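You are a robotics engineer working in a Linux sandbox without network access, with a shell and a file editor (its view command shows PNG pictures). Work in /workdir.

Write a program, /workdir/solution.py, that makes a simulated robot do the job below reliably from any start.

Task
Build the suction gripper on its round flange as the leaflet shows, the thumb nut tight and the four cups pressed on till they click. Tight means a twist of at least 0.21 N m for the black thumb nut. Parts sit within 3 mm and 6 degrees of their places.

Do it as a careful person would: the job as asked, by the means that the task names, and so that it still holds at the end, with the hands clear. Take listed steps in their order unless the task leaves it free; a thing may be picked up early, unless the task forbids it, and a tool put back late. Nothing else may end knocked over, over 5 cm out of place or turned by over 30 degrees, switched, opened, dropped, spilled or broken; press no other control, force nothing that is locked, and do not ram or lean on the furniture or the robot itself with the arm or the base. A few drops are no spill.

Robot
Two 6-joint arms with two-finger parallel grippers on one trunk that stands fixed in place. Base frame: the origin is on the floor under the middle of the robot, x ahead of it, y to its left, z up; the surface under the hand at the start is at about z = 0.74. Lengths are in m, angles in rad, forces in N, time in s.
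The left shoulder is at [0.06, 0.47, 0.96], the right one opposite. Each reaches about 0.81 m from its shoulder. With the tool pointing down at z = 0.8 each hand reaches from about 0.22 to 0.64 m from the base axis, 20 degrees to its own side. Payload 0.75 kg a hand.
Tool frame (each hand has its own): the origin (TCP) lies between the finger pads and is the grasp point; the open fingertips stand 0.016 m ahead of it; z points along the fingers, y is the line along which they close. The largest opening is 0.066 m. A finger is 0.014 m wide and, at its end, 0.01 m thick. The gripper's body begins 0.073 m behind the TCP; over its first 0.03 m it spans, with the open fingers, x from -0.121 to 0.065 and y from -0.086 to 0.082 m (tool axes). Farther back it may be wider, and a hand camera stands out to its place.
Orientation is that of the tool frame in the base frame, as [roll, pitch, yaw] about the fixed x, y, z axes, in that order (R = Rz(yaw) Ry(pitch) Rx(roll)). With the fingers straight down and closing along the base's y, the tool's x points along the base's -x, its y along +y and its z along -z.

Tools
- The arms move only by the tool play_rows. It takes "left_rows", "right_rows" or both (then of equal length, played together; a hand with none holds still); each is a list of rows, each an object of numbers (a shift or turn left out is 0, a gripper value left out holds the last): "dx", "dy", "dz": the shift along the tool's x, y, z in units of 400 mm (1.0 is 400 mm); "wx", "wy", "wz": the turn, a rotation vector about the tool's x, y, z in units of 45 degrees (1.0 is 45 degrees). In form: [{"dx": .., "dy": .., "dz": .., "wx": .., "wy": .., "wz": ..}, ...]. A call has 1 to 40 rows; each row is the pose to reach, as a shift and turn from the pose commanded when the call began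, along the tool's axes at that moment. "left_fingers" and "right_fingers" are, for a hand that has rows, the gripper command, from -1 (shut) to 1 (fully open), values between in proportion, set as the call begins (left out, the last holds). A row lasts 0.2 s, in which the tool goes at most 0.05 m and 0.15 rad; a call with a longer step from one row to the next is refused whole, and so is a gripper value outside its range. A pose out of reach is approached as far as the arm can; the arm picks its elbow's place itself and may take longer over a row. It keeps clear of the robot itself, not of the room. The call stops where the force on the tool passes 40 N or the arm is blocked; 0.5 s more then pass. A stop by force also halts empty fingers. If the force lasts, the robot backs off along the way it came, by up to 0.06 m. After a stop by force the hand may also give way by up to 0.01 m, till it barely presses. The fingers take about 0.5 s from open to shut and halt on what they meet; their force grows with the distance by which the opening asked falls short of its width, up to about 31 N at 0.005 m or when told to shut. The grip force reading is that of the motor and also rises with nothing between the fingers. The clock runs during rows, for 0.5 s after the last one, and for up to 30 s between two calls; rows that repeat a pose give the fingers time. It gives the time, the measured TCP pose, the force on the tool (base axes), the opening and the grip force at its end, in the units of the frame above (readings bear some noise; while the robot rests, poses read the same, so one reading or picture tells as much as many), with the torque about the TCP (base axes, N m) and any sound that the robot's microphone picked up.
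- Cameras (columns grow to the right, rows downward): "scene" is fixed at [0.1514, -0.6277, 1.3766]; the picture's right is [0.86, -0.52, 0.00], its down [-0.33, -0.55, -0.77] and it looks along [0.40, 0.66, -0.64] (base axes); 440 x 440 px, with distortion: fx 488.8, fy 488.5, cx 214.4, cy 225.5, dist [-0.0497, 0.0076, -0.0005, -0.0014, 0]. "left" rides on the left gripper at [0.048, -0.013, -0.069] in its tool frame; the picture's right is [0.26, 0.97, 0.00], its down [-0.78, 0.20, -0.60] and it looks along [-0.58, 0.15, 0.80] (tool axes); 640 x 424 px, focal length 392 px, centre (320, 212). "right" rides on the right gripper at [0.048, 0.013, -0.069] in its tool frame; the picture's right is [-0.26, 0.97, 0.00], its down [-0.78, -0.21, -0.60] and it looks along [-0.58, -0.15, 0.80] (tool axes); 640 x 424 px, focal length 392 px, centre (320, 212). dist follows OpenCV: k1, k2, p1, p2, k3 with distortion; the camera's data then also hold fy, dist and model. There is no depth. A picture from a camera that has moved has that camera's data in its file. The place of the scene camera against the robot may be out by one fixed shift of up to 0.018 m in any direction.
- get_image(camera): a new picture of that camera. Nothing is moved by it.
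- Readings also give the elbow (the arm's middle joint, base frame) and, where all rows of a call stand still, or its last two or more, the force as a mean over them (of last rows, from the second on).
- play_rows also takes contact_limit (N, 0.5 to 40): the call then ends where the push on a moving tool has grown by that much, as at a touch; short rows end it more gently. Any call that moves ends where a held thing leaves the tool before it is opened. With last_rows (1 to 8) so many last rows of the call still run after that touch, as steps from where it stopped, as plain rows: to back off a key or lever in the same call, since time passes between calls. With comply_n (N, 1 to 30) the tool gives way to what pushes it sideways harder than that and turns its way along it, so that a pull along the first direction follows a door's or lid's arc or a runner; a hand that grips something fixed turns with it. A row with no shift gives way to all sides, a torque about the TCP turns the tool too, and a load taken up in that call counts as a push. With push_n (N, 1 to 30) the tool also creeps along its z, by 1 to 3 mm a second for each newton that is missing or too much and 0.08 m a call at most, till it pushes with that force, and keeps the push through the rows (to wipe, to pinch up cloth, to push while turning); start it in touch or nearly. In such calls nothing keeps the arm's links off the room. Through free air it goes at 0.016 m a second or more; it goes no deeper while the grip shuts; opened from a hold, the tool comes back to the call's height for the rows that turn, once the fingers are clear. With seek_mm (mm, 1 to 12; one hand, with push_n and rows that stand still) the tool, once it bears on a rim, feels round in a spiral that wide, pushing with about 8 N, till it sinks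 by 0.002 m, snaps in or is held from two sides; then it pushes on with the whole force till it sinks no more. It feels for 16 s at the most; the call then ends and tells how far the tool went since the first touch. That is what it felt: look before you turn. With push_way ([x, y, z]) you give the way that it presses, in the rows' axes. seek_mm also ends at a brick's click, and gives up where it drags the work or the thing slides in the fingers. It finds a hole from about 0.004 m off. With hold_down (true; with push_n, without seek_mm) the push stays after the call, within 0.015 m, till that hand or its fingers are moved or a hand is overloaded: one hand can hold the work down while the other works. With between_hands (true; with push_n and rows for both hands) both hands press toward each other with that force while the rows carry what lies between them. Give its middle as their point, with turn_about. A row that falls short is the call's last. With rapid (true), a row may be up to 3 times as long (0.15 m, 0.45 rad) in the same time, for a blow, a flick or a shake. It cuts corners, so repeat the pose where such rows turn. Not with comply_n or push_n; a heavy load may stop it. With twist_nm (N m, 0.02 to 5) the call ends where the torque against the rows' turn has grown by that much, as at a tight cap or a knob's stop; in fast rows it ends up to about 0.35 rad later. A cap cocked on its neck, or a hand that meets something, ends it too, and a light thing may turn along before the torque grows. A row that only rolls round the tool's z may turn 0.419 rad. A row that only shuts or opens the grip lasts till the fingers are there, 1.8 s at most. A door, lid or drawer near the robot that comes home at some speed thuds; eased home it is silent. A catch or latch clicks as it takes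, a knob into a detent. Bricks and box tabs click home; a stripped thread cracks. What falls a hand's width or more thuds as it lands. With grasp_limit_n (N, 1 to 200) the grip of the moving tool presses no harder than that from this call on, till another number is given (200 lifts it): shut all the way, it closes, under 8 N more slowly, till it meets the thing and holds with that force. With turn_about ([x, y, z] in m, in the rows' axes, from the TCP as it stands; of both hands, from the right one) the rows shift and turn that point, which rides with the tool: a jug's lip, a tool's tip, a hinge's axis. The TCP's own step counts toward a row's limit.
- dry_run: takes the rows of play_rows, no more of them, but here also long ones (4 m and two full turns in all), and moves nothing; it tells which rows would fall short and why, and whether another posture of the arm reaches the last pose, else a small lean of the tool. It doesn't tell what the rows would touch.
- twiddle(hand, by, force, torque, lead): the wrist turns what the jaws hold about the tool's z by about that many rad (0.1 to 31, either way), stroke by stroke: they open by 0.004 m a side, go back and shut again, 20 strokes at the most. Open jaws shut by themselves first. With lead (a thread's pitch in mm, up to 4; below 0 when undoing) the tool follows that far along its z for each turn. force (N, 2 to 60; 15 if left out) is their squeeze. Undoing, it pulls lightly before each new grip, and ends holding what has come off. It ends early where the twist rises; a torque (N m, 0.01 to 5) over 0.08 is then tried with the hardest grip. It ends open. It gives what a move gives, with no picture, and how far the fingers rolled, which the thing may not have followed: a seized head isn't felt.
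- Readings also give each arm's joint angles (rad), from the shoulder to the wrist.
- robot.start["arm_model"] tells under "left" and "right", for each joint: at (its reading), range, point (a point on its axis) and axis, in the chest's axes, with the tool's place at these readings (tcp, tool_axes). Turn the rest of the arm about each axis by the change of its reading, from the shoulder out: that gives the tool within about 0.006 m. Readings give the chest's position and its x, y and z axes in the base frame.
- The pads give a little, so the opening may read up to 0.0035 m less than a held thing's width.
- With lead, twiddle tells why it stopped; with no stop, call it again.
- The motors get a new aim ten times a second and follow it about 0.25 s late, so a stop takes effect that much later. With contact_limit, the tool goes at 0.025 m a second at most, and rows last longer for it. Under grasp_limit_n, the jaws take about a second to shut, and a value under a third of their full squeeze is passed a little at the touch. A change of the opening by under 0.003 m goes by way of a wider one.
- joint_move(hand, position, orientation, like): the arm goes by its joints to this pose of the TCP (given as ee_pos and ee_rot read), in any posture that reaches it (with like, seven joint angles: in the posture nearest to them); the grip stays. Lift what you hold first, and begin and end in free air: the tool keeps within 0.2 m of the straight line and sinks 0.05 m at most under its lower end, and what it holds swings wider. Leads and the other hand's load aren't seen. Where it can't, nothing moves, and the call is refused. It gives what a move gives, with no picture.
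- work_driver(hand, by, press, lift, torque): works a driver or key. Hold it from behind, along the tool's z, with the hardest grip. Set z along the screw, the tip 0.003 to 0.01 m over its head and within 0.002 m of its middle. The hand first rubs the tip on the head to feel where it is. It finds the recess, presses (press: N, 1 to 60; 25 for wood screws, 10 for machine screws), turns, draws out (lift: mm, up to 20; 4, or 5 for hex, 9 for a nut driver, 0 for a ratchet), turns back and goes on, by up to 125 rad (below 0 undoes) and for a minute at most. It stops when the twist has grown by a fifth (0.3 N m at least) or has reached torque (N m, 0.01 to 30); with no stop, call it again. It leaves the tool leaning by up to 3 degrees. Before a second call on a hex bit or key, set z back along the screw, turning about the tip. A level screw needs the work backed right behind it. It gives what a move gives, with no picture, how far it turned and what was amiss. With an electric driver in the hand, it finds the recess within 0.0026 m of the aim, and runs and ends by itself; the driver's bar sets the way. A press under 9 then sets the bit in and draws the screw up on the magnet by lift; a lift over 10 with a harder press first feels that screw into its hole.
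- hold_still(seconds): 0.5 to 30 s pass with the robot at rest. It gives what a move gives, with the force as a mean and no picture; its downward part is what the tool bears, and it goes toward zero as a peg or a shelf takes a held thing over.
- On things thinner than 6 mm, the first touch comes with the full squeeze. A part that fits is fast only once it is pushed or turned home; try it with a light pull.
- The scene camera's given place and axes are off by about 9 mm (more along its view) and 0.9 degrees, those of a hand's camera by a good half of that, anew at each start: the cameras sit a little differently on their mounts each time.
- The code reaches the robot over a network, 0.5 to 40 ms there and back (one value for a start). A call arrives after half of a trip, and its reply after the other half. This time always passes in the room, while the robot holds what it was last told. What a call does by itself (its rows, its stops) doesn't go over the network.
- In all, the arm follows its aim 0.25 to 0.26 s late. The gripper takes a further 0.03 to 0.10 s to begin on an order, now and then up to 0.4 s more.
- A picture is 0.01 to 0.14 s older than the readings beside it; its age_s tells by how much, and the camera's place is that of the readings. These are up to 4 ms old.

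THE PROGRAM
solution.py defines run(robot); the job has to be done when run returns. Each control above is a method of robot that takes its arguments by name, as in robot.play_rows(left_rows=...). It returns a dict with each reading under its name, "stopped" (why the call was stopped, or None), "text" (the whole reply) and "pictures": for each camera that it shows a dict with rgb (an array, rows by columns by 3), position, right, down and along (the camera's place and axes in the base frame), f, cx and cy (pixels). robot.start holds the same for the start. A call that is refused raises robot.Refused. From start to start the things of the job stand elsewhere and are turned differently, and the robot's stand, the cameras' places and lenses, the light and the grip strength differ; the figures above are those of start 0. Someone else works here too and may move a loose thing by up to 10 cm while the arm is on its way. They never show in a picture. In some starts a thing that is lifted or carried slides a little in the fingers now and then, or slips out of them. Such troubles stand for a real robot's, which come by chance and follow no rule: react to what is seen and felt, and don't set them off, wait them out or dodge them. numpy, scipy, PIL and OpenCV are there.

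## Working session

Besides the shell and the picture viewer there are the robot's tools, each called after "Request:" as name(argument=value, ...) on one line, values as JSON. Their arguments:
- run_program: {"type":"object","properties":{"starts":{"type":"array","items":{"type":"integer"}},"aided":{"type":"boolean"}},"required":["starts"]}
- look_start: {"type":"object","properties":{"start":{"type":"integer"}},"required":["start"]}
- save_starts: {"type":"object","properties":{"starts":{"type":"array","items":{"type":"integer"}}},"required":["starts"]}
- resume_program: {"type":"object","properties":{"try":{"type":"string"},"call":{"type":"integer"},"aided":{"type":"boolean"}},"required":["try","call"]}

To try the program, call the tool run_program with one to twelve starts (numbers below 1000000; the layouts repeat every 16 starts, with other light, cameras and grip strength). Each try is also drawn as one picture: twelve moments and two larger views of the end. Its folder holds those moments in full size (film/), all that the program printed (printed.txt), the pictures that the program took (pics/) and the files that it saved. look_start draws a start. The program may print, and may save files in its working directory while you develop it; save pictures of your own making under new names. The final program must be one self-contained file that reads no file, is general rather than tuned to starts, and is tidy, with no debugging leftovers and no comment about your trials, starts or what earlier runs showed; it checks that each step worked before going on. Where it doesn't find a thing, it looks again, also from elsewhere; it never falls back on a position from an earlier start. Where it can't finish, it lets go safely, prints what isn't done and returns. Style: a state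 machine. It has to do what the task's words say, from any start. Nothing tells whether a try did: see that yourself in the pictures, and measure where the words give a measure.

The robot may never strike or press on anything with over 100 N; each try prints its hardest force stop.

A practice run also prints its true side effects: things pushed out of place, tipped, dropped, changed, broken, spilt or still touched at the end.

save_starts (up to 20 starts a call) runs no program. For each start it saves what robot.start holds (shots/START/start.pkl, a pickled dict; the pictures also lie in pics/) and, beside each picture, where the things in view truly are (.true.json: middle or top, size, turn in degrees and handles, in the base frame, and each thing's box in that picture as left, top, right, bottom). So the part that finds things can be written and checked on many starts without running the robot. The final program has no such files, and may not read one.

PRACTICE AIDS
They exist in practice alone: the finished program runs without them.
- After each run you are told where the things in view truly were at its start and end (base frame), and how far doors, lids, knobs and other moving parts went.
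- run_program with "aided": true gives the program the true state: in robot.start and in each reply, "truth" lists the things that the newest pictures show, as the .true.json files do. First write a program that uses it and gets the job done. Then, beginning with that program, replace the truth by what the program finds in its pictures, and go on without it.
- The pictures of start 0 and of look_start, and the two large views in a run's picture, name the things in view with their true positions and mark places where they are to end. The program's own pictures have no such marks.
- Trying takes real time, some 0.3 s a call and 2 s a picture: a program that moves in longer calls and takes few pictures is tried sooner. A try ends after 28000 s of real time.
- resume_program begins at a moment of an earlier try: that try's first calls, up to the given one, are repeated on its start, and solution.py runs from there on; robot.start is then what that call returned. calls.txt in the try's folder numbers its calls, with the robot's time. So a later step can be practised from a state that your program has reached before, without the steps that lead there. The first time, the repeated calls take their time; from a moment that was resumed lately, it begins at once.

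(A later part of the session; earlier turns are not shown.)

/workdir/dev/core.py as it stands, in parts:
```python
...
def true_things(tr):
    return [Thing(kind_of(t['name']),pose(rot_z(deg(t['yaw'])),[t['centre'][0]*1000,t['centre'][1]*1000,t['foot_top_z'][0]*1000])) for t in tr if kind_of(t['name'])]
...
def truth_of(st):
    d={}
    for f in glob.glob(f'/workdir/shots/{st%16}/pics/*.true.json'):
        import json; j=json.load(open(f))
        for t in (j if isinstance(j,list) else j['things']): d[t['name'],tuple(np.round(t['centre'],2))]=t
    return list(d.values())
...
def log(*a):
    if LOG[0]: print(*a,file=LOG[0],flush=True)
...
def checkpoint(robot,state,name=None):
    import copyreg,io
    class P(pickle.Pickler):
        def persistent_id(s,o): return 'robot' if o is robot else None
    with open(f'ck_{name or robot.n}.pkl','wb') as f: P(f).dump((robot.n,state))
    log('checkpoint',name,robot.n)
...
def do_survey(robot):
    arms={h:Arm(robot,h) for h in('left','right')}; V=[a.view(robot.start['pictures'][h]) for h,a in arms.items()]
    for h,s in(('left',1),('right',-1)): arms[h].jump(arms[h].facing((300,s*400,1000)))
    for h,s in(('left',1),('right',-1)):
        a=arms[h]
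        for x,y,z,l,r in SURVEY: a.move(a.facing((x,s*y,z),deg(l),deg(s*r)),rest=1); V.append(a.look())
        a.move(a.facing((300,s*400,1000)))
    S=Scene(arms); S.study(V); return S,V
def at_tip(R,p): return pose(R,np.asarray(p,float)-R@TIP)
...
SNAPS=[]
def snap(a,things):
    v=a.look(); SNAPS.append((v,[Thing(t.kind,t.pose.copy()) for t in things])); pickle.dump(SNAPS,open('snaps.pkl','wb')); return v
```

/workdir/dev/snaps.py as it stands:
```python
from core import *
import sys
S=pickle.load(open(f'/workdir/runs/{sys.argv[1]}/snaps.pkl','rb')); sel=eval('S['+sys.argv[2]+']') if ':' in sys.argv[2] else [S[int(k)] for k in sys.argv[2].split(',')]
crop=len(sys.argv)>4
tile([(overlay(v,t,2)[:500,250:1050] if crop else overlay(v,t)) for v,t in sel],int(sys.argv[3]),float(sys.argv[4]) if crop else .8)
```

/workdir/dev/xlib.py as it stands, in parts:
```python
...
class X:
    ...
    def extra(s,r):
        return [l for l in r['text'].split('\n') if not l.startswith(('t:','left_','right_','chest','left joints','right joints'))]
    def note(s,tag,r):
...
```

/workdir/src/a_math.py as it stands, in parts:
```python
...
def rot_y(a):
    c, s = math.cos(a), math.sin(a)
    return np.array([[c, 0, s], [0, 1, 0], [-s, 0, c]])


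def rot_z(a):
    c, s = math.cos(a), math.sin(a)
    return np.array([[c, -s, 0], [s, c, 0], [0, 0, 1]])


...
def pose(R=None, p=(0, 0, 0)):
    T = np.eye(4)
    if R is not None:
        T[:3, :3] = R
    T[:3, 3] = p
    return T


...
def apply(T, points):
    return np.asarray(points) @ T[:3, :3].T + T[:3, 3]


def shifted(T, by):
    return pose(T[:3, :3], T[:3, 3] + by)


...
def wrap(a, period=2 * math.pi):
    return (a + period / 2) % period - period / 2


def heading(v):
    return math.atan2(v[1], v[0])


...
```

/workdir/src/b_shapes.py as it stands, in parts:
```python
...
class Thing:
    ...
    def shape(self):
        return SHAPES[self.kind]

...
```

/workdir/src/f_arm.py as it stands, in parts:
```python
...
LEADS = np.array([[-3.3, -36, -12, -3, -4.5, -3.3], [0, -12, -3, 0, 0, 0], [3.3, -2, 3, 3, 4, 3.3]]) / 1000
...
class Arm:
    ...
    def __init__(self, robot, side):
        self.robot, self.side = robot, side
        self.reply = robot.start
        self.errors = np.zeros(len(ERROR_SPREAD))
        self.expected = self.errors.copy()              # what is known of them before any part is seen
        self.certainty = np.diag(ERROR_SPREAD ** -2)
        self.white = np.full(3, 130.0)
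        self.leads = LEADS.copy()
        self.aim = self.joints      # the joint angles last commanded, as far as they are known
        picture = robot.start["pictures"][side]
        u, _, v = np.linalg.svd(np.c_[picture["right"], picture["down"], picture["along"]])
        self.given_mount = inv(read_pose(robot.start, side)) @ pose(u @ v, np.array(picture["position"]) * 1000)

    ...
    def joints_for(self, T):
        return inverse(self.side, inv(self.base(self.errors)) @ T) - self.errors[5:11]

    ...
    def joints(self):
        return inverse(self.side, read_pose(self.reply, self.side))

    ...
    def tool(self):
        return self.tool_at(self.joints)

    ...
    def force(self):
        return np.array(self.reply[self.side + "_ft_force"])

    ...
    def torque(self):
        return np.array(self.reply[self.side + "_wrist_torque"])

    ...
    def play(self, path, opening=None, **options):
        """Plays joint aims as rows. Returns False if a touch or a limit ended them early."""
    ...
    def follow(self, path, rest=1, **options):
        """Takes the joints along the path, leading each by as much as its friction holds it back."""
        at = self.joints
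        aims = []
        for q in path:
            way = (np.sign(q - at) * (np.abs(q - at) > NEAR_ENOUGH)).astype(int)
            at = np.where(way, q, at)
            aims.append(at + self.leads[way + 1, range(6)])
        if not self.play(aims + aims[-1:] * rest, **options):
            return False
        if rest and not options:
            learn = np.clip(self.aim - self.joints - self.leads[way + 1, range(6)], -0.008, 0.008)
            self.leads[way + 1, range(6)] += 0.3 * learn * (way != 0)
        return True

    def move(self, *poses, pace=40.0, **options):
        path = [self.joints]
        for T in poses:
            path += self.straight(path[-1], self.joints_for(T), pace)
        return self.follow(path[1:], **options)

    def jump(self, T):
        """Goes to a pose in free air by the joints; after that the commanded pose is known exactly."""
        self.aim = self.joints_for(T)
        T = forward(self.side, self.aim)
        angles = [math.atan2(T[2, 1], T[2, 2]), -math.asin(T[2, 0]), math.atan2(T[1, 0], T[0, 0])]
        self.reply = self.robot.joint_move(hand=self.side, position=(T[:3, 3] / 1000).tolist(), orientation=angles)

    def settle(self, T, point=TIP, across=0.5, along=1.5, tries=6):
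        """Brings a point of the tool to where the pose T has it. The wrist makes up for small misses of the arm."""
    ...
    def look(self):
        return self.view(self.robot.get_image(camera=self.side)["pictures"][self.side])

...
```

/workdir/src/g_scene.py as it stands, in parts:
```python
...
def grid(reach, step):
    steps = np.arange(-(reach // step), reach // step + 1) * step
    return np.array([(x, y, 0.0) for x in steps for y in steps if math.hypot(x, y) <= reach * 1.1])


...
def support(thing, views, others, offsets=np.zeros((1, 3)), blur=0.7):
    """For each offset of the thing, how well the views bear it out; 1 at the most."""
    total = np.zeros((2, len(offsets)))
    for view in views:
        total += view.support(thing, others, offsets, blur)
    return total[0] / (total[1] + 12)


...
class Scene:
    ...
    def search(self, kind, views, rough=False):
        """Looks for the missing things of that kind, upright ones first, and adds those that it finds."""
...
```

View /workdir/pics/a.png

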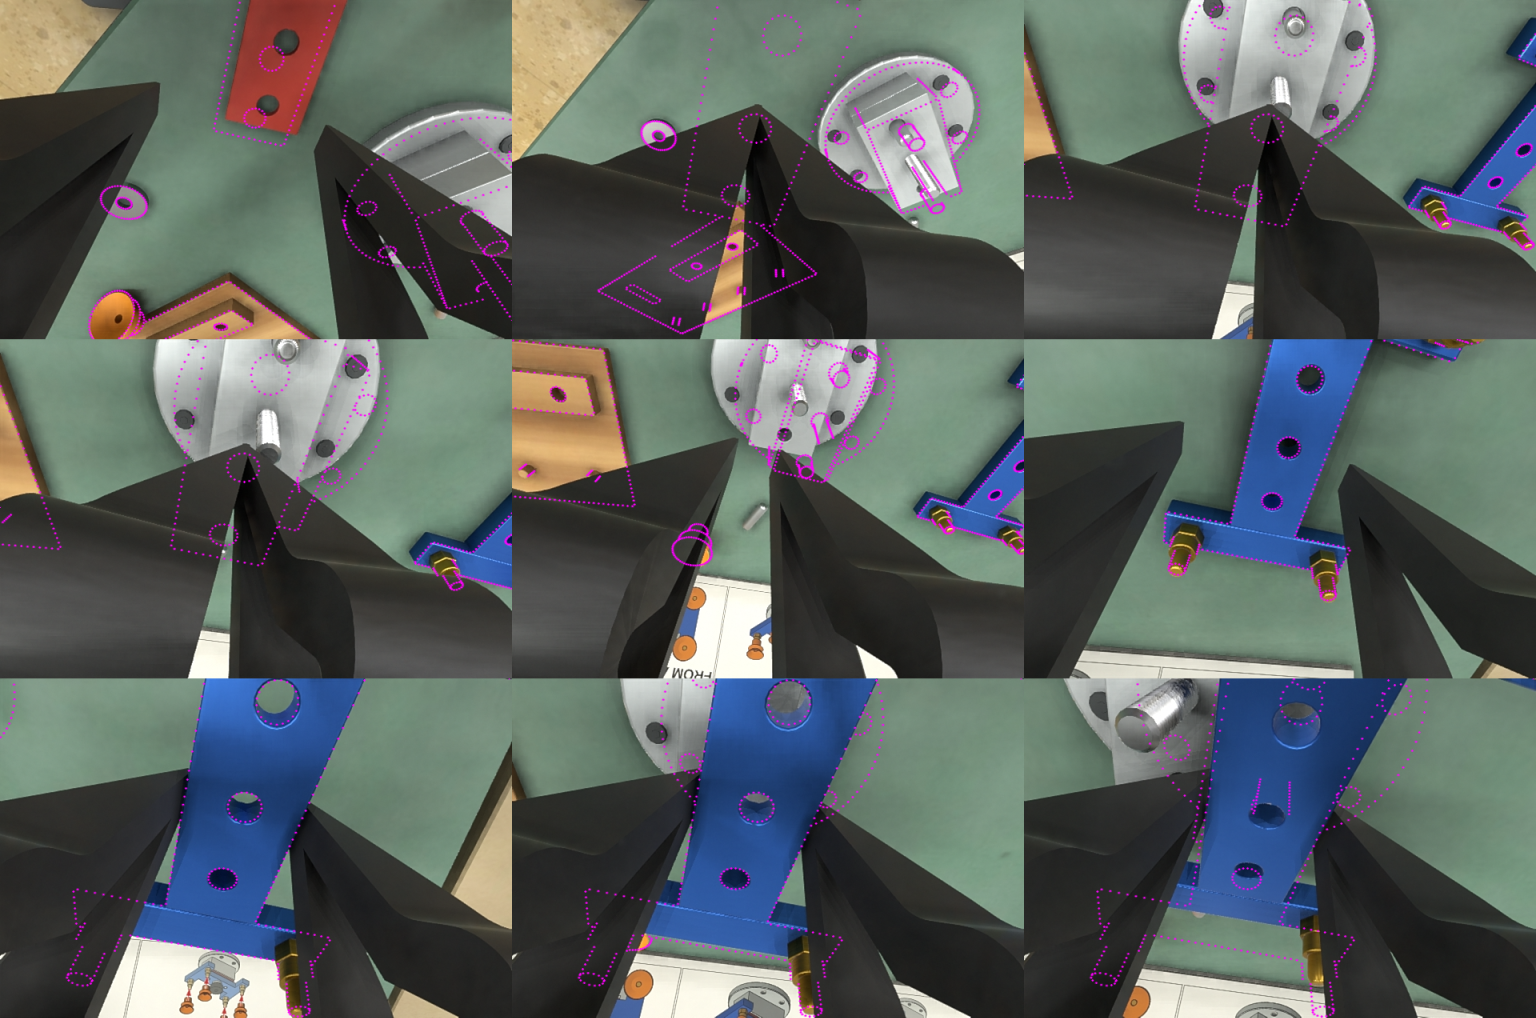

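```bash
cd /workdir; head -60 runs/013_start30/replies.txt | cut -c1-330; ls runs/013_start30 runs/013_start30/film runs/013_start30/pics; sed -n 135,160p runs/013_start30/calls.txt | cut -c1-200
```

```text
# 143 play_rows {'left_rows': 12, 'left_fingers': 0.5151515151515151}
   t: 241.9 | left_ft_force: [0.4, -0.9, 2.1] | left_gripper_width: 0.0498 | left_grip_force: 0.2 | right_ft_force: [0.4, -0.3, -0.2] | right_gripper_width: 0.0662 | right_grip_force: 0.0 | left joints allow a turn about the tool's z of: [2.967, -2.967]
# 144 get_image {'camera': 'left'}
# 145 play_rows {'left_rows': 2}
   t: 243.0 | left_ft_force: [-1.3, 1.1, 12.0] | left_gripper_width: 0.0498 | left_grip_force: 0.1 | right_ft_force: [0.4, 0.6, 0.1] | right_gripper_width: 0.0662 | right_grip_force: 0.1 | left joints allow a turn about the tool's z of: [2.967, -2.967]
# 146 play_rows {'left_rows': 2}
   t: 243.9 | left_ft_force: [2.1, -4.6, -2.1] | left_gripper_width: 0.0498 | left_grip_force: 0.1 | right_ft_force: [0.0, 0.4, -0.2] | right_gripper_width: 0.0662 | right_grip_force: 0.1 | left joints allow a turn about the tool's z of: [2.967, -2.967]
# 147 play_rows {'left_rows': 2}
   t: 244.9 | left_ft_force: [2.7, -4.2, -3.4] | left_gripper_width: 0.0498 | left_grip_force: 0.0 | right_ft_force: [0.2, 0.5, -0.6] | right_gripper_width: 0.0662 | right_grip_force: 0.1 | left joints allow a turn about the tool's z of: [2.967, -2.967]
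# 148 play_rows {'left_rows': 2}
   t: 245.8 | left_ft_force: [3.0, -3.0, -2.5] | left_gripper_width: 0.0498 | left_grip_force: 0.0 | right_ft_force: [-0.3, -0.1, -0.5] | right_gripper_width: 0.0662 | right_grip_force: 0.1 | left joints allow a turn about the tool's z of: [2.967, -2.967]
# 149 play_rows {'left_rows': 2}
   t: 246.8 | left_ft_force: [2.4, -4.1, -2.5] | left_gripper_width: 0.0498 | left_grip_force: 0.0 | right_ft_force: [0.0, -0.3, 0.3] | right_gripper_width: 0.0662 | right_grip_force: 0.0 | left joints allow a turn about the tool's z of: [2.967, -2.967]
# 150 play_rows {'left_rows': 2}
   t: 247.8 | left_ft_force: [2.3, -3.6, -2.1] | left_gripper_width: 0.0498 | left_grip_force: 0.1 | right_ft_force: [0.7, 0.3, 0.0] | right_gripper_width: 0.0662 | right_grip_force: 0.2 | left joints allow a turn about the tool's z of: [2.967, -2.967]
# 151 play_rows {'left_rows': 2}
   t: 248.7 | left_ft_force: [2.4, -4.2, -2.5] | left_gripper_width: 0.0498 | left_grip_force: 0.0 | right_ft_force: [-0.5, -0.5, -0.1] | right_gripper_width: 0.0662 | right_grip_force: 0.0 | left joints allow a turn about the tool's z of: [2.967, -2.967]
# 152 play_rows {'left_rows': 3}
   t: 249.9 | left_ft_force: [-7.2, 10.7, 27.7] | left_gripper_width: 0.0498 | left_grip_force: 0.0 | right_ft_force: [-0.2, 0.2, -0.3] | right_gripper_width: 0.0662 | right_grip_force: 0.0 | left joints allow a turn about the tool's z of: [1.745, -2.967]
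# 153 play_rows {'left_rows': 5, 'push_n': 2}
   t: 251.4 | left_ft_force: [0.7, -1.4, -1.4] | left_mean force: [-1.12, 0.82, 6.55] | left_gripper_width: 0.0498 | left_grip_force: 0.0 | right_ft_force: [-0.3, 0.6, -0.4] | right_mean force: [0.03, 0.16, 0.02] | right_gripper_width: 0.0662 | right_grip_force: 0.0 | left joints allow a turn about the tool's z of: [2.967, -2.96
# 154 play_rows {'left_rows': 4, 'left_fingers': -1.0}
   t: 253.2 | left_ft_force: [0.3, 0.7, -1.4] | left_mean force: [0.05, -0.42, -0.75] | left_gripper_width: 0.0 | left_grip_force: 16.7 | right_ft_force: [-0.2, 0.2, 0.1] | right_mean force: [0.05, -0.07, 0.1] | right_gripper_width: 0.0662 | right_grip_force: 0.1 | left joints allow a turn about the tool's z of: [2.967, -2.967]
# 155 play_rows {'left_rows': 5}
   t: 254.7 | left_ft_force: [-0.6, 0.3, -2.6] | left_gripper_width: 0.0 | left_grip_force: 16.5 | right_ft_force: [-0.2, -0.5, 0.3] | right_gripper_width: 0.0662 | right_grip_force: 0.2 | left joints allow a turn about the tool's z of: [2.967, -2.967]
# 156 get_image {'camera': 'left'}
# 157 play_rows {'left_rows': 11}
   t: 257.6 | left_ft_force: [1.3, -0.5, 2.2] | left_gripper_width: 0.0 | left_grip_force: 16.3 | right_ft_force: [0.4, 0.2, -0.2] | right_gripper_width: 0.0662 | right_grip_force: 0.1 | left joints allow a turn about the tool's z of: [3.491, -2.443]
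# 158 get_image {'camera': 'left'}
# 159 play_rows {'left_rows': 3}
   t: 258.8 | left_ft_force: [0.9, -1.2, 1.8] | left_gripper_width: 0.0 | left_grip_force: 16.0 | right_ft_force: [-0.4, -0.2, 0.3] | right_gripper_width: 0.0662 | right_grip_force: 0.0 | left joints allow a turn about the tool's z of: [3.491, -2.443]
# 160 play_rows {'left_rows': 2}
   t: 259.7 | left_ft_force: [2.8, -2.6, -2.4] | left_gripper_width: 0.0 | left_grip_force: 16.8 | right_ft_force: [-0.8, 0.1, -0.2] | right_gripper_width: 0.0662 | right_grip_force: 0.0 | left joints allow a turn about the tool's z of: [3.491, -2.443]
# 161 play_rows {'left_rows': 2}
   t: 260.7 | left_ft_force: [-1.1, 0.0, 1.5] | left_gripper_width: 0.0 | left_grip_force: 16.8 | right_ft_force: [-0.3, -0.2, 0.2] | right_gripper_width: 0.0662 | right_grip_force: 0.1 | left joints allow a turn about the tool's z of: [3.491, -2.443]
# 162 play_rows {'left_rows': 2}
   t: 261.6 | left_ft_force: [-1.4, 0.6, -2.8] | left_gripper_width: 0.0 | left_grip_force: 16.3 | right_ft_force: [-0.4, 0.4, -0.3] | right_gripper_width: 0.0662 | right_grip_force: 0.1 | left joints allow a turn about the tool's z of: [3.491, -2.443]
# 163 play_rows {'left_rows': 2}
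   t: 262.6 | left_ft_force: [5.2, -3.9, -0.9] | left_gripper_width: 0.0 | left_grip_force: 16.5 | right_ft_force: [0.6, 0.2, -0.8] | right_gripper_width: 0.0662 | right_grip_force: 0.1 | left joints allow a turn about the tool's z of: [3.491, -2.443]
# 164 play_rows {'left_rows': 2}
   t: 263.5 | left_ft_force: [1.2, -0.6, 1.8] | left_gripper_width: 0.0 | left_grip_force: 16.4 | right_ft_force: [-0.9, -0.2, 0.9] | right_gripper_width: 0.0662 | right_grip_force: 0.0 | left joints allow a turn about the tool's z of: [3.491, -2.443]
# 165 play_rows {'left_rows': 2}
   t: 264.5 | left_ft_force: [4.3, -3.8, 0.0] | left_gripper_width: 0.0 | left_grip_force: 16.7 | right_ft_force: [0.4, -0.3, 0.2] | right_gripper_width: 0.0662 | right_grip_force: 0.1 | left joints allow a turn about the tool's z of: [3.491, -2.443]
# 166 play_rows {'left_rows': 5, 'push_n': 3, 'seek_mm': 3}
   t: 276.9 | left_ft_force: [0.6, -4.8, 3.0] | left_mean force: [1.21, -0.61, 4.54] | left_gripper_width: 0.0 | left_grip_force: 16.5 | right_ft_force: [-0.7, -0.4, 0.4] | right_mean force: [0.01, 0.0, -0.03] | right_gripper_width: 0.0662 | right_grip_force: 0.0 | left joints allow a turn about the tool's z of: [3.491, -2.443] 
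# 167 get_image {'camera': 'left'}
# 168 play_rows {'left_rows': 4, 'left_fingers': -0.6363636363636364}
   t: 278.3 | left_ft_force: [-4.3, 7.8, 9.3] | left_mean force: [-3.67, 8.13, 9.26] | left_gripper_width: 0.0132 | left_grip_force: 2.8 | right_ft_force: [0.8, -0.1, -0.6] | right_mean force: [0.11, 0.03, 0.14] | right_gripper_width: 0.0662 | right_grip_force: 0.1 | left joints allow a turn about the tool's z of: [3.491, -2.443
# 169 play_rows {'left_rows': 4}
   t: 279.6 | left_ft_force: [-0.4, 1.0, -2.1] | left_gripper_width: 0.0123 | left_grip_force: 0.2 | right_ft_force: [-0.4, 0.6, 0.2] | right_gripper_width: 0.0662 | right_grip_force: 0.0 | left joints allow a turn about the tool's z of: [3.665, -2.443]
# 170 get_image {'camera': 'left'}
# 171 play_rows {'left_rows': 13, 'left_fingers': 0.5151515151515151}
   t: 282.9 | left_ft_force: [-0.1, -0.7, 1.4] | left_gripper_width: 0.0501 | left_grip_force: 0.0 | right_ft_force: [-0.2, -0.4, 0.2] | right_gripper_width: 0.0662 | right_grip_force: 0.2 | left joints allow a turn about the tool's z of: [3.142, -2.793]
# 172 get_image {'camera': 'left'}
# 173 play_rows {'left_rows': 2}
   t: 283.9 | left_ft_force: [-4.0, 2.3, 1.5] | left_gripper_width: 0.0501 | left_grip_force: 0.0 | right_ft_force: [0.4, 0.7, 0.0] | right_gripper_width: 0.0662 | right_grip_force: 0.0 | left joints allow a turn about the tool's z of: [3.142, -2.793]
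# 174 play_rows {'left_rows': 2}
   t: 284.9 | left_ft_force: [3.4, -2.1, -3.3] | left_gripper_width: 0.0501 | left_grip_force: 0.1 | right_ft_force: [0.4, 0.3, -0.1] | right_gripper_width: 0.0662 | right_grip_force: 0.1 | left joints allow a turn about the tool's z of: [3.142, -2.793]
# 175 play_rows {'left_rows': 2}
   t: 285.8 | left_ft_force: [-1.1, -0.4, -1.5] | left_gripper_width: 0.0501 | left_grip_force: 0.0 | right_ft_force: [0.2, 0.1, -0.1] | right_gripper_width: 0.0662 | right_grip_force: 0.1 | left joints allow a turn about the tool's z of: [3.142, -2.793]
runs/013_start30:
calls.txt
ck_frame.pkl
ck_gasket.pkl
ck_over_frame.pkl
ck_over_gasket.pkl
ck_over_washer.pkl
ck_washer.pkl
film
film.png
log.txt
pics
printed.txt
replies.txt
snaps.pkl
solution.py

runs/013_start30/film:
00_0s.png
01_18s.png
02_36s.png
03_54s.png
04_97s.png
05_115s.png
06_145s.png
07_172s.png
08_208s.png
09_264s.png
10_311s.png
11_356s.png

runs/013_start30/pics:
169_left.json
169_left.png
171_left.json
171_left.png
184_left.json
184_left.png
186_left.json
186_left.png
196_left.json
196_left.png
200_left.json
200_left.png
202_left.json
202_left.png
214_left.json
214_left.png
216_left.json
216_left.png
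226_left.json
226_left.png
229_left.json
229_left.png
231_left.json
231_left.png
244_left.json
244_left.png
246_left.json
246_left.png
256_left.json
256_left.png
259_left.json
259_left.png
135 213.9 s play_rows
136 214.8 s play_rows
137 216.0 s play_rows
138 236.3 s play_rows
139 236.4 s get_image
140 237.8 s play_rows
141 238.9 s play_rows
142 239.0 s get_image
143 241.9 s play_rows
144 242.0 s get_image
145 243.0 s play_rows
146 243.9 s play_rows
147 244.9 s play_rows
148 245.8 s play_rows
149 246.8 s play_rows
150 247.8 s play_rows
151 248.7 s play_rows
152 249.9 s play_rows
153 251.4 s play_rows
154 253.2 s play_rows
155 254.7 s play_rows
156 254.8 s get_image
157 257.6 s play_rows
158 257.6 s get_image
159 258.8 s play_rows
160 259.7 s play_rows
```

View /workdir/runs/013_start30/film.png

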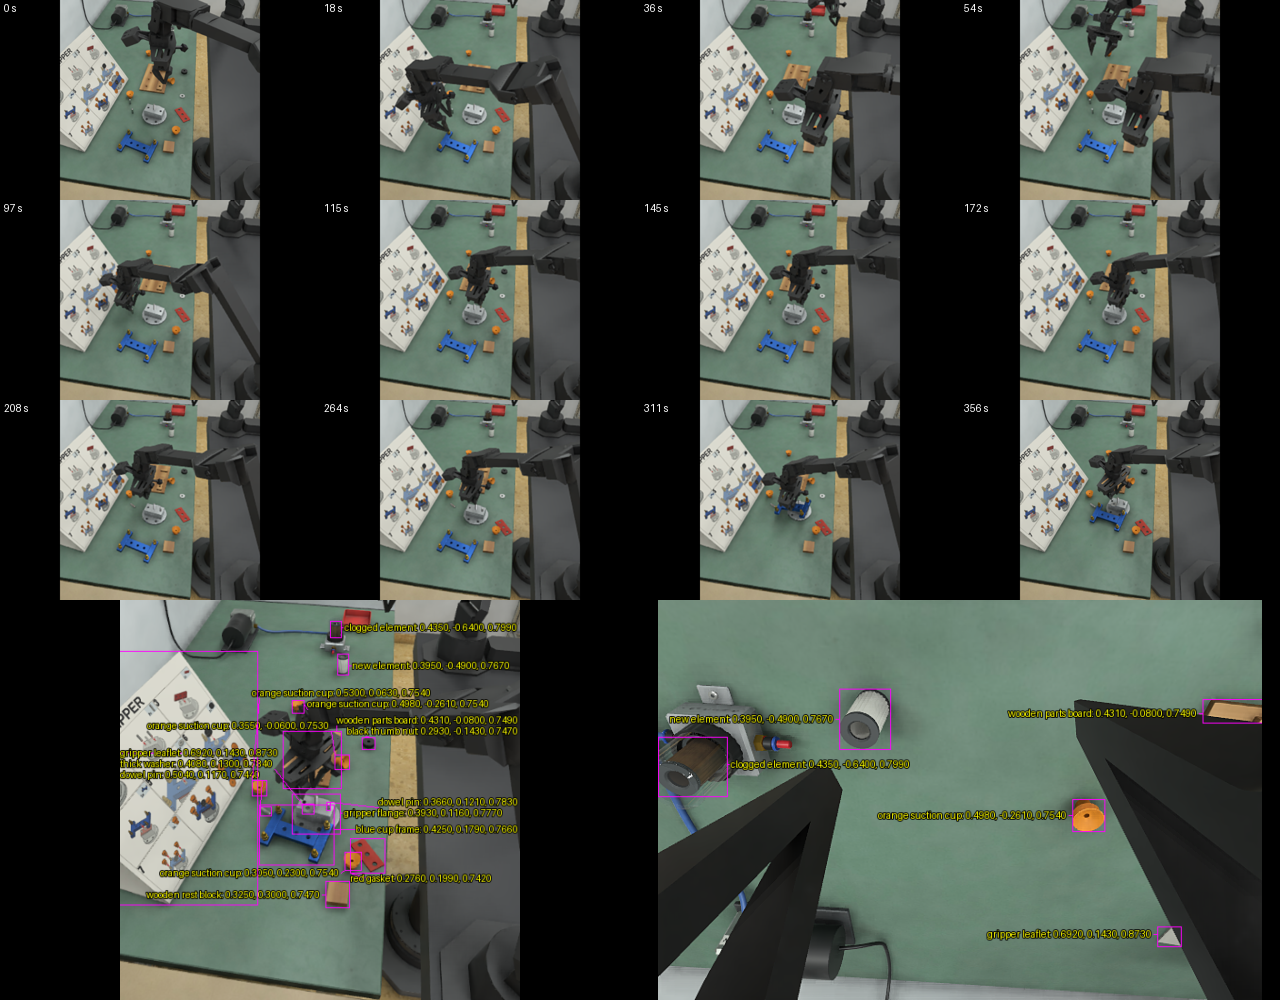

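```bash
cd /workdir
cd dev; export OMP_NUM_THREADS=1 OPENBLAS_NUM_THREADS=1; python3 -c "
from core import *
for st in range(16):
    T=true_things(truth_of(st)); out=[]
    for k in ('flange','gasket','frame','washer','nut','pin','cup'):
        s=k[:2]
        for t in T:
            if t.kind==k:
                p=t.pose[:3,3]; d={h:norm((p-SHOULDER[h])[:2]) for h in SHOULDER}; h=min(d,key=d.get)
                s+=' %s%d'%(h[0].upper(),d[h])
                if t.shape.period: s+='/%d'%abs(math.degrees(wrap(heading(t.pose[:3,0])-heading(p-SHOULDER[h]),math.pi)))
                if k=='flange': s+='(%d)'%max(d.values())
        out.append(s)
    print(st,' | '.join(out))
"
```

```text
0 fl L588/55(652) | ga R474/20 | fr L490/13 | wa R328 | nu L485 | pi R398 L444 | cu R410 R639 R376 R538
1 fl L440/77(673) | ga L560/65 | fr L438/33 | wa R418 | nu L554 | pi R496 R433 | cu R410 L650 L541 R597
2 fl L524/86(600) | ga L310/70 | fr L464/45 | wa L597 | nu R306 | pi L466 L429 | cu R335 R412 R571 L651
3 fl L581/56(583) | ga L428/50 | fr L498/16 | wa R408 | nu R624 | pi R487 R572 | cu L522 L671 L572 R407
4 fl R568/34(571) | ga R685/33 | fr L521/55 | wa R415 | nu R374 | pi R310 L556 | cu L493 R626 L465 R608
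5 fl R614/30(700) | ga L379/33 | fr L580/72 | wa R336 | nu L584 | pi R471 R511 | cu R471 R351 R384 R443
6 fl L548/41(829) | ga L312/46 | fr L675/12 | wa R576 | nu R396 | pi L499 L589 | cu R478 R317 R540 R544
7 fl L483/80(737) | ga L309/43 | fr L474/45 | wa R454 | nu L461 | pi L533 R566 | cu R676 L523 R450 L585
8 fl L549/57(640) | ga L625/6 | fr L464/83 | wa R486 | nu L439 | pi R380 L403 | cu L319 R602 L665 L606
9 fl R535/36(612) | ga L533/70 | fr L646/57 | wa R361 | nu R431 | pi R470 L498 | cu R516 R603 R299 R572
10 fl L432/44(712) | ga L331/43 | fr L497/25 | wa L500 | nu R372 | pi R609 R460 | cu L374 R490 L454 L595
11 fl L457/30(549) | ga L334/38 | fr L457/28 | wa R402 | nu R614 | pi R449 R601 | cu R307 R501 L539 L568
12 fl L492/5(935) | ga L473/79 | fr L584/70 | wa R523 | nu L604 | pi R410 R574 | cu L497 L570 L687 R556
13 fl R606/40(621) | ga L538/42 | fr L526/60 | wa R573 | nu R309 | pi R498 R640 | cu R667 R429 R530 R581
14 fl L464/30(712) | ga L404/1 | fr L413/7 | wa L501 | nu R401 | pi L536 L585 | cu L342 R505 R485 L617
15 fl L637/47(726) | ga R509/22 | fr L522/1 | wa R403 | nu L490 | pi L394 L507 | cu R379 R629 L509 R456
```

```bash
cd /workdir; python3 - <<'E'
s=open('src/f_arm.py').read()
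s=s.replace('''        if rest and not options:
            learn = np.clip(self.aim - self.joints - self.leads[way + 1, range(6)], -0.008, 0.008)
            self.leads[way + 1, range(6)] += 0.3 * learn * (way != 0)
''','''        surprise = self.aim - self.joints - self.leads[way + 1, range(6)]
        if rest and self.exact and not options and norm(self.force) < 6:
            self.leads[way + 1, range(6)] += 0.3 * np.clip(surprise, -0.005, 0.005) * (way != 0)
            self.leads = np.clip(self.leads, LEADS - 0.004 - np.abs(LEADS) / 2, LEADS + 0.004 + np.abs(LEADS) / 2)
''')
s=s.replace('''        self.aim = self.joints      # the joint angles last commanded, as far as they are known
''','''        self.aim = self.joints      # the joint angles last commanded, as far as they are known
        self.exact = False
''')
s=s.replace('''                self.aim = self.joints
                return False
''','''                self.aim, self.exact = self.joints, False
                return False
''')
s=s.replace('''        self.aim = self.joints_for(T)
''','''        self.aim, self.exact = self.joints_for(T), True
''')
s=s.replace('''orientation=angles)
''','''orientation=angles,
                                           like=self.reply[self.side + "_joint angles"])

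    def push(self, newtons, way=-UP, rows=5, **options):
        """Creeps that way till the tool pushes with that force."""
        self.play([self.aim] * rows, push_n=newtons, push_way=(way @ self.tool[:3, :3]).tolist(), **options)
        self.aim, self.exact = self.joints, False

    def grip(self, opening, rows=4):
        self.play([self.aim] * rows, opening)
''')
open('src/f_arm.py','w').write(s)
E
cat > dev/x1.py <<'E'
from core import *
def near_yaw(a,T,period=math.pi):
    h=heading(T[:2,3]-SHOULDER[a.side][:2]); return wrap(heading(T[:3,0])-h,period)+h
def err(a,P,pt): return (rot_z(-a.joints[0])@(apply(a.tool,pt)-apply(P,pt))).round(1)
def tail(a): return ' | '.join(l for l in a.reply['text'].split('\n') if not l.startswith(('t:','left_','right_','chest','left joints','right joints')))[:400]
def st(a): return 'F %s M %s w %.1f g %.0f'%(a.force.round(1),a.torque.round(2),a.opening,a.reply[a.side+'_grip_force'])
def keep(v,S): SNAPS.append((v,[Thing(x.kind,x.pose.copy()) for x in S.things])); pickle.dump(SNAPS,open('snaps.pkl','wb'))
def refind(S,t,v):
    off=grid(12,1.5); t.pose=shifted(t.pose,off[support(t,[v],S.things,off,2.0).argmax()]); fit(t,[v],S.things,STANDING); return support(t,[v],S.things)[0]
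def rise(a,z=880): a.move(shifted(a.tool,UP*max(z-a.tool[2,3],1))); a.jump(shifted(a.tool,UP*5))
def pick(S,a,t,yaw,h,opening,push,lean=0):
    def G_(): return at_tip(rot_z(yaw)@rot_y(-lean)@DOWN,t.pose[:3,3]+UP*h)
    rise(a); G=G_(); a.move(shifted(G,UP*110),shifted(G,UP*50),opening=opening)
    for k in range(3):
        old=t.pose; v=a.look(); sc=refind(S,t,v); keep(v,S); log('seen',t.kind,gap(old,t.pose)[[0,1,5]],round(sc,2))
        if sc<0.4:
            a.move(shifted(G,UP*170),opening=66); V=[a.look()]
            for d in((-30,60,0),(-30,-60,0)): a.move(shifted(G,UP*170+d)); V.append(a.look())
            S.things.remove(t); n=len(S.things); S.search(t.kind,V); t.pose=S.things.pop(n).pose; S.things.append(t); G=G_(); a.move(shifted(G,UP*110),shifted(G,UP*50),opening=opening); continue
        if t.shape.period: yaw=wrap(heading(t.pose[:3,0])-yaw,math.pi)+yaw
        G=G_()
        if k and norm(gap(old,t.pose)[:2])<1.5: break
        a.move(shifted(G,UP*(30-3*k)))
    a.move(shifted(G,UP*(3 if push else 0)),pace=8); log('down',err(a,G,TIP),st(a))
    if push: a.push(push); log('pushed',err(a,G,TIP),st(a),tail(a))
    a.grip(0); log('shut',err(a,G,TIP),st(a),tail(a))
    held=inv(a.tool)@t.pose; held[1,3]=0
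    a.move(shifted(G,UP*20),pace=10); rise(a); t.pose=a.tool@held; log('lifted',st(a))
    v=a.look(); fit(t,[v],S.things,np.r_[2,2,2,.05,.05,.05]); log('in hand',gap(held,inv(a.tool)@t.pose),support(t,[v],S.things)); keep(v,S)
    return inv(a.tool)@t.pose
def over(S,a,t,held,spot,yaw):
    fl=S.all('flange')[0]; pt=held[:3,3]
    def place(): 
        now=heading((a.tool@held)[:3,0])+wrap(yaw-heading(-a.tool[:3,0]))
        want=wrap(heading(fl.pose[:3,0])-now,math.pi)+now if t.shape.period else now
        return pose(rot_z(want),apply(fl.pose,spot))@inv(held)
    P=place(); a.move(shifted(P,UP*(a.tool[2,3]+10-P[2,3])),shifted(P,UP*25)); t.pose=a.tool@held
    v=a.look(); old=fl.pose; fit(fl,[v],S.things,STANDING); log('flange',gap(old,fl.pose),support(fl,[v],S.things)); P=place(); keep(v,S)
    a.move(shifted(P,UP*5),pace=10); a.settle(shifted(P,UP*4),pt); a.move(shifted(P,UP*1),pace=1); log('near',err(a,P,pt),gap(P,a.tool)[3:],st(a))
    return P
def put(S,a,t,held,spot,yaw,push,seek,need):
    pt=held[:3,3]
    for k in range(3):
        P=over(S,a,t,held,spot,yaw)
        a.push(push,seek_mm=seek); t.pose=a.tool@held; log('seek',err(a,P,pt),gap(P,a.tool)[3:],st(a),tail(a)); snap(a,S.things)
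        if err(a,P,pt)[2]<-need: return P
        rise(a); t.pose=a.tool@held; v=a.look(); fit(t,[v],S.things,np.r_[2,2,2,.05,.05,.05]); log('in hand',gap(held,inv(a.tool)@t.pose)); held=inv(a.tool)@t.pose; pt=held[:3,3]
    raise RuntimeError('no seat')
def leave(S,a,t,spot,more=10):
    fl=S.all('flange')[0]; a.grip(a.opening+more,3); a.move(shifted(a.tool,UP*70)); t.pose=pose(fl.pose[:3,:3],apply(fl.pose,spot)); snap(a,S.things)
E
cat > solution.py <<'E'
import sys; sys.path.insert(0,'/workdir/dev')
from x1 import *
@guarded
def run(robot):
    S,V=do_survey(robot); checkpoint(robot,S,'survey')
    a=S.arms['left']; fl=S.all('flange')[0]; pins=sorted(S.all('pin'),key=lambda t:-t.pose[1,3]); yaw=near_yaw(a,fl.pose)
    for t,s,y in zip(pins,(1,-1),(yaw,deg(-80))):
        held=pick(S,a,t,y,18,24,0); put(S,a,t,held,[s*HOLE_X,0,BLOCK_TOP],yaw,3,3,8); leave(S,a,t,[s*HOLE_X,0,28])
    checkpoint(robot,S,'pins')
    for kind,h,op,push,z in(('gasket',0.5,50,2,42),('frame',3,50,0,46),('washer',0.5,40,2,58)):
        t=S.all(kind)[0]; log(kind)
        held=pick(S,a,t,near_yaw(a,t.pose if t.shape.period else fl.pose),h,op,push); P=put(S,a,t,held,[0,0,STUD_TOP],yaw,3,3,6)
        if err(a,P,held[:3,3])[2]>z-STUD_TOP+4:
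            a.push(3,seek_mm=2); log('again',err(a,P,held[:3,3]),gap(P,a.tool)[3:],st(a),tail(a)); t.pose=a.tool@held; snap(a,S.things)
        leave(S,a,t,[0,0,z]); checkpoint(robot,S,kind)
E
```

```text
(no output)
```

Request:
run_program(starts=[30])

```text
start 30: the program ran to its end; ended at 266 s after 153 calls; force stops 2, the hardest at 40 N; side effects: none; picture: runs/014_start30/film.png
truly, at the start (base frame, m): gripper flange middle [0.402, 0.155, 0.777], turned -12.0 degrees; dowel pin middle [0.496, 0.157, 0.755], turned -103.0 degrees; dowel pin middle [0.519, 0.106, 0.755], turned -121.0 degrees; red gasket middle [0.285, 0.134, 0.742], turned -55.0 degrees; blue cup frame middle [0.442, 0.313, 0.758], turned -15.0 degrees; thick washer middle [0.292, 0.025, 0.742], turned -159.0 degrees; black thumb nut middle [0.293, -0.143, 0.747], turned -124.0 degrees; orange suction cup middle [0.305, 0.23, 0.754], turned 77.0 degrees; orange suction cup middle [0.355, -0.06, 0.753], turned 34.0 degrees; orange suction cup middle [0.498, -0.261, 0.754], turned 136.0 degrees; orange suction cup middle [0.527, 0.066, 0.754], turned 6.0 degrees; wooden rest block middle [0.325, 0.3, 0.747], turned -90.0 degrees; wooden parts board middle [0.431, -0.08, 0.749], turned -93.0 degrees; gripper leaflet middle [0.692, 0.143, 0.873], turned -99.0 degrees
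truly, at the end (base frame, m): gripper flange middle [0.393, 0.155, 0.777], turned -9.0 degrees; dowel pin middle [0.419, 0.152, 0.783], turned -51.0 degrees; red gasket middle [0.284, 0.133, 0.742], turned -56.0 degrees; blue cup frame middle [0.392, 0.156, 0.8], turned -8.0 degrees; thick washer middle [0.393, 0.155, 0.796], turned -166.0 degrees; black thumb nut middle [0.293, -0.143, 0.747], turned -124.0 degrees; orange suction cup middle [0.305, 0.23, 0.754], turned 77.0 degrees; orange suction cup middle [0.355, -0.06, 0.753], turned 34.0 degrees; orange suction cup middle [0.498, -0.261, 0.754], turned 136.0 degrees; orange suction cup middle [0.527, 0.066, 0.754], turned 6.0 degrees; wooden rest block middle [0.325, 0.3, 0.747], turned -90.0 degrees; new element middle [0.395, -0.49, 0.767], turned -90.0 degrees; wooden parts board middle [0.431, -0.08, 0.749], turned -93.0 degrees; gripper leaflet middle [0.692, 0.143, 0.873], turned -99.0 degrees; clogged element middle [0.435, -0.64, 0.799], turned -90.0 degrees
```

```bash
cd /workdir; cat runs/014_start30/log.txt; grep -n "stopped" runs/014_start30/replies.txt | cut -c1-60,200-700; cd dev; export OMP_NUM_THREADS=1 OPENBLAS_NUM_THREADS=1; python3 snaps.py 014_start30 12: 4
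```

```text
checkpoint survey 32
seen pin [ 0.18  -0.148  0.002] 0.5
seen pin [-0.11   0.537  0.001] 0.49
down [-1.8 -0.5 -3.1] F [-1.9  1.2  1.3] M [0.07 0.13 0.02] w 23.5 g 0
shut [-1.9 -0.6 -3.5] F [-2.6  2.5  3.5] M [ 0.02 -0.01 -0.01] w 6.8 g 21 
lifted F [-3.2  3.2 -0.6] M [-0.06 -0.06 -0.04] w 6.8 g 21
in hand [-0.221  0.137  0.449 -0.003 -0.001 -0.   ] [0.254]
flange [-0.292  0.313  0.196 -0.     0.     0.001] [0.831]
near [1.2 0.2 2.8] [-0.003 -0.005 -0.002] F [-0.9  2.   0.6] M [-0.03 -0.05  0.  ] w 6.8 g 21
seek [ -0.9  -2.2 -14.3] [ 0.002 -0.008 -0.001] F [-1.6  1.5  4. ] M [-0.07  0.06 -0.05] w 6.8 g 21 the left tool went since the first touch: [-0.004, 0.0004, -0.0138] | stopped in row 5 (left hand): it sank and bears again, or is held from two sides; the commanded pose is now the measured one
seen pin [-0.116 -0.235 -0.002] 0.5
seen pin [0.269 0.131 0.   ] 0.5
down [-3.5 -0.1 -7. ] F [-7.   6.3  0.2] M [ 0.08  0.09 -0.03] w 23.7 g 0
shut [-2.4 -0.2 -6.4] F [-6.8  5.6  0.5] M [-0.01  0.03 -0.02] w 6.9 g 21 
lifted F [-7.1  6.8 -1.4] M [-0.09 -0.09 -0.01] w 6.9 g 21
in hand [-0.902  0.165 -0.319  0.006 -0.015  0.   ] [0.387]
flange [-0.279 -0.544  0.01  -0.     0.     0.011] [0.05]
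near [0.3 0.  1.3] [-0.003 -0.    -0.001] F [-4.   3.6  0.4] M [-0.09 -0.05 -0.04] w 6.9 g 21
seek [ -2.   -2.7 -10.4] [ 0.005 -0.001 -0.   ] F [-1.9  0.6  4.2] M [-0.05 -0.07 -0.03] w 6.9 g 20 the left tool went since the first touch: [-0.0031, -0.0007, -0.0102] | stopped in row 5 (left hand): it sank and bears again, or is held from two sides; the commanded pose is now the measured one
checkpoint pins 77
gasket
seen gasket [-0.143  0.487 -0.002] 0.85
seen gasket [-0.204  0.59   0.002] 0.85
down [-0.2 -0.8  2.6] F [-0.1 -1.   2.6] M [ 0.14  0.03 -0.03] w 49.3 g 0
pushed [-0.1 -0.6 -0.4] F [-1.1  0.8 12.5] M [-0.04  0.35 -0.05] w 49.8 g 0 
shut [-0.2 -2.8 -0.2] F [-0.5  0.4 -0.6] M [-0.09 -0.01  0.03] w 41.8 g 0 stops so far: 1, the hardest at 40 N | stopped in row 1 (left hand): the force on the tool passed its limit at 40 N (the readings are from after the stop); the commanded pose is now the measured one
lifted F [-1.2  1.9 -0.4] M [-0.11 -0.06  0.03] w 41.8 g 0
in hand [-0.18   0.209  0.382 -0.012 -0.004 -0.022] [-0.004]
flange [-3.709 -1.656  0.027 -0.    -0.     0.024] [0.739]
near [0.2 0.  0.4] [-0.001  0.004 -0.   ] F [-0.8  0.   1.7] M [ 0.11  0.05 -0.02] w 41.8 g 0
seek [  4.2   2.5 -64.1] [ 0.013 -0.003  0.003] F [ 0.4 -1.7  3.6] M [0.23 0.06 0.07] w 41.8 g 0 the left tool went since the first touch: [0.0025, 0.0, -0.0324] | stops so far: 1, the hardest at 40 N | stopped in row 5 (left hand): it sank and bears again, or is held from two sides; the commanded pose is now the measured one
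checkpoint gasket 103
frame
seen frame [ 0.153  0.157 -0.001] 0.69
seen frame [ 0.236 -0.176 -0.002] 0.68
down [-0.3  0.2  0.7] F [0.2 0.4 1. ] M [0.1  0.1  0.02] w 49.9 g 0
shut [-0.2 -0.1  0.5] F [-2.1  1.8  5.4] M [0.22 0.07 0.01] w 31.8 g 21 stops so far: 1, the hardest at 40 N
lifted F [-1.6  0.5 -1.1] M [-0.04 -0.14 -0.03] w 31.8 g 21
in hand [ 0.317 -0.028 -0.608  0.002  0.001 -0.   ] [0.729]
flange [-1.11   1.539 -0.023 -0.    -0.     0.067] [0.591]
near [-0.2 -0.3  1. ] [-0.001  0.005 -0.001] F [-0.5  1.4  2.5] M [0.04 0.   0.01] w 31.8 g 21
seek [ -3.4  -1.5 -15.5] [-0.004 -0.011 -0.003] F [0.8 1.  2.5] M [ 0.01  0.1  -0.02] w 31.8 g 20 the left tool went since the first touch: [-0.0033, 0.001, -0.0164] | stops so far: 1, the hardest at 40 N | stopped in row 5 (left hand): it sank and bears again, or is held from two sides; the commanded pose is now the measured one
again [ -3.5  -1.1 -28. ] [-0.014 -0.027 -0.024] F [-0.8  0.2 -0.9] M [0.04 0.   0.  ] w 32.0 g 21 the left tool went since the first touch: [-0.0006, 0.0007, -0.0127] | stops so far: 1, the hardest at 40 N | stopped in row 5 (left hand): it sank and bears again, or is held from two sides; the commanded pose is now the measured one
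checkpoint frame 129
washer
seen washer [0.235 0.407 0.001] 0.83
seen washer [0.017 0.185 0.001] 0.83
down [-0.3  0.3  3.6] F [ 0.  -1.6  1.6] M [0.1  0.02 0.  ] w 40.2 g 0
pushed [-0.3 -0.  -0.2] F [-1.1  0.9 12. ] M [ 0.09  0.13 -0.03] w 40.4 g 0 stops so far: 1, the hardest at 40 N
shut [ 0.   0.  -0.1] F [-0.1 -0.7  3.7] M [ 0.09  0.02 -0.05] w 23.1 g 21 stops so far: 2, the hardest at 40 N | stopped in row 1 (left hand): the force on the tool passed its limit at 40 N (the readings are from after the stop); the commanded pose is now the measured one
lifted F [-1.4  1.8  0.1] M [-0.03 -0.07  0.02] w 23.1 g 21
in hand [-0.092  0.078 -0.278  0.001 -0.005  0.   ] [0.562]
flange [-3.695  0.925  0.071  0.    -0.    -0.038] [0.748]
near [ 0.3 -0.1  2.1] [-0.005 -0.003  0.002] F [ 0.2 -1.7  1.3] M [0.08 0.08 0.02] w 23.1 g 21
seek [  0.5  -0.1 -19.6] [-0.002 -0.005  0.003] F [-1.   0.2  0.6] M [0.02 0.06 0.02] w 22.8 g 22 the left tool went since the first touch: [-0.0002, 0.0001, -0.0193] | stops so far: 2, the hardest at 40 N | stopped in row 5 (left hand): it sank and bears again, or is held from two sides; the commanded pose is now the measured one
checkpoint washer 153
82:   t: 113.9 | left_ft_force: [-1.6, 1.5, 4.0] | left_mean.88, 0.26, -0.19] | right_gripper_width: 0.0662 | right_grip_force: 0.1 | left joints allow a turn about the tool's z of: [3.665, -2.443] | the left tool went since the first touch: [-0.004, 0.0004, -0.0138] | stopped in row 5 (left hand): it sank and bears again, or is held from two sides; the commanded pose is now the measured one
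122:   t: 146.0 | left_ft_force: [-1.9, 0.6, 4.2] | left_mea.14, -0.16, 0.13] | right_gripper_width: 0.0662 | right_grip_force: 0.2 | left joints allow a turn about the tool's z of: [3.491, -2.443] | the left tool went since the first touch: [-0.0031, -0.0007, -0.0102] | stopped in row 5 (left hand): it sank and bears again, or is held from two sides; the commanded pose is now the measured one
144:   t: 158.4 | left_ft_force: [-0.5, 0.4, -0.6] | left_me0.02, -0.12, -0.28] | right_gripper_width: 0.0662 | right_grip_force: 0.2 | left joints allow a turn about the tool's z of: [2.967, -2.967] | stops so far: 1, the hardest at 40 N | stopped in row 1 (left hand): the force on the tool passed its limit at 40 N (the readings are from after the stop); the commanded pose is now the measured one
168:   t: 182.8 | left_ft_force: [0.4, -1.7, 3.6] | left_mea.1, -0.03, 0.14] | right_gripper_width: 0.0662 | right_grip_force: 0.0 | left joints allow a turn about the tool's z of: [3.491, -2.443] | the left tool went since the first touch: [0.0025, 0.0, -0.0324] | stops so far: 1, the hardest at 40 N | stopped in row 5 (left hand): it sank and bears again, or is held from two sides; the commanded pose is now the measured one
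210:   t: 214.5 | left_ft_force: [0.8, 1.0, 2.5] | left_mean0.12, 0.11, -0.05] | right_gripper_width: 0.0662 | right_grip_force: 0.1 | left joints allow a turn about the tool's z of: [3.665, -2.269] | the left tool went since the first touch: [-0.0033, 0.001, -0.0164] | stops so far: 1, the hardest at 40 N | stopped in row 5 (left hand): it sank and bears again, or is held from two sides; the commanded pose is now the measured one
213:   t: 231.1 | left_ft_force: [-0.8, 0.2, -0.9] | left_me.04, -0.11, -0.03] | right_gripper_width: 0.0662 | right_grip_force: 0.1 | left joints allow a turn about the tool's z of: [3.665, -2.269] | the left tool went since the first touch: [-0.0006, 0.0007, -0.0127] | stops so far: 1, the hardest at 40 N | stopped in row 5 (left hand): it sank and bears again, or is held from two sides; the commanded pose is now the measured one
235:   t: 243.7 | left_ft_force: [-0.1, -0.7, 3.7] | left_me: [0.09, -0.32, 0.07] | right_gripper_width: 0.0662 | right_grip_force: 0.1 | left joints allow a turn about the tool's z of: [4.014, -1.92] | stops so far: 2, the hardest at 40 N | stopped in row 1 (left hand): the force on the tool passed its limit at 40 N (the readings are from after the stop); the commanded pose is now the measured one
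255:   t: 262.5 | left_ft_force: [-1.0, 0.2, 0.6] | left_mea-0.02, 0.0, 0.01] | right_gripper_width: 0.0662 | right_grip_force: 0.0 | left joints allow a turn about the tool's z of: [3.491, -2.443] | the left tool went since the first touch: [-0.0002, 0.0001, -0.0193] | stops so far: 2, the hardest at 40 N | stopped in row 5 (left hand): it sank and bears again, or is held from two sides; the commanded pose is now the measured one
```

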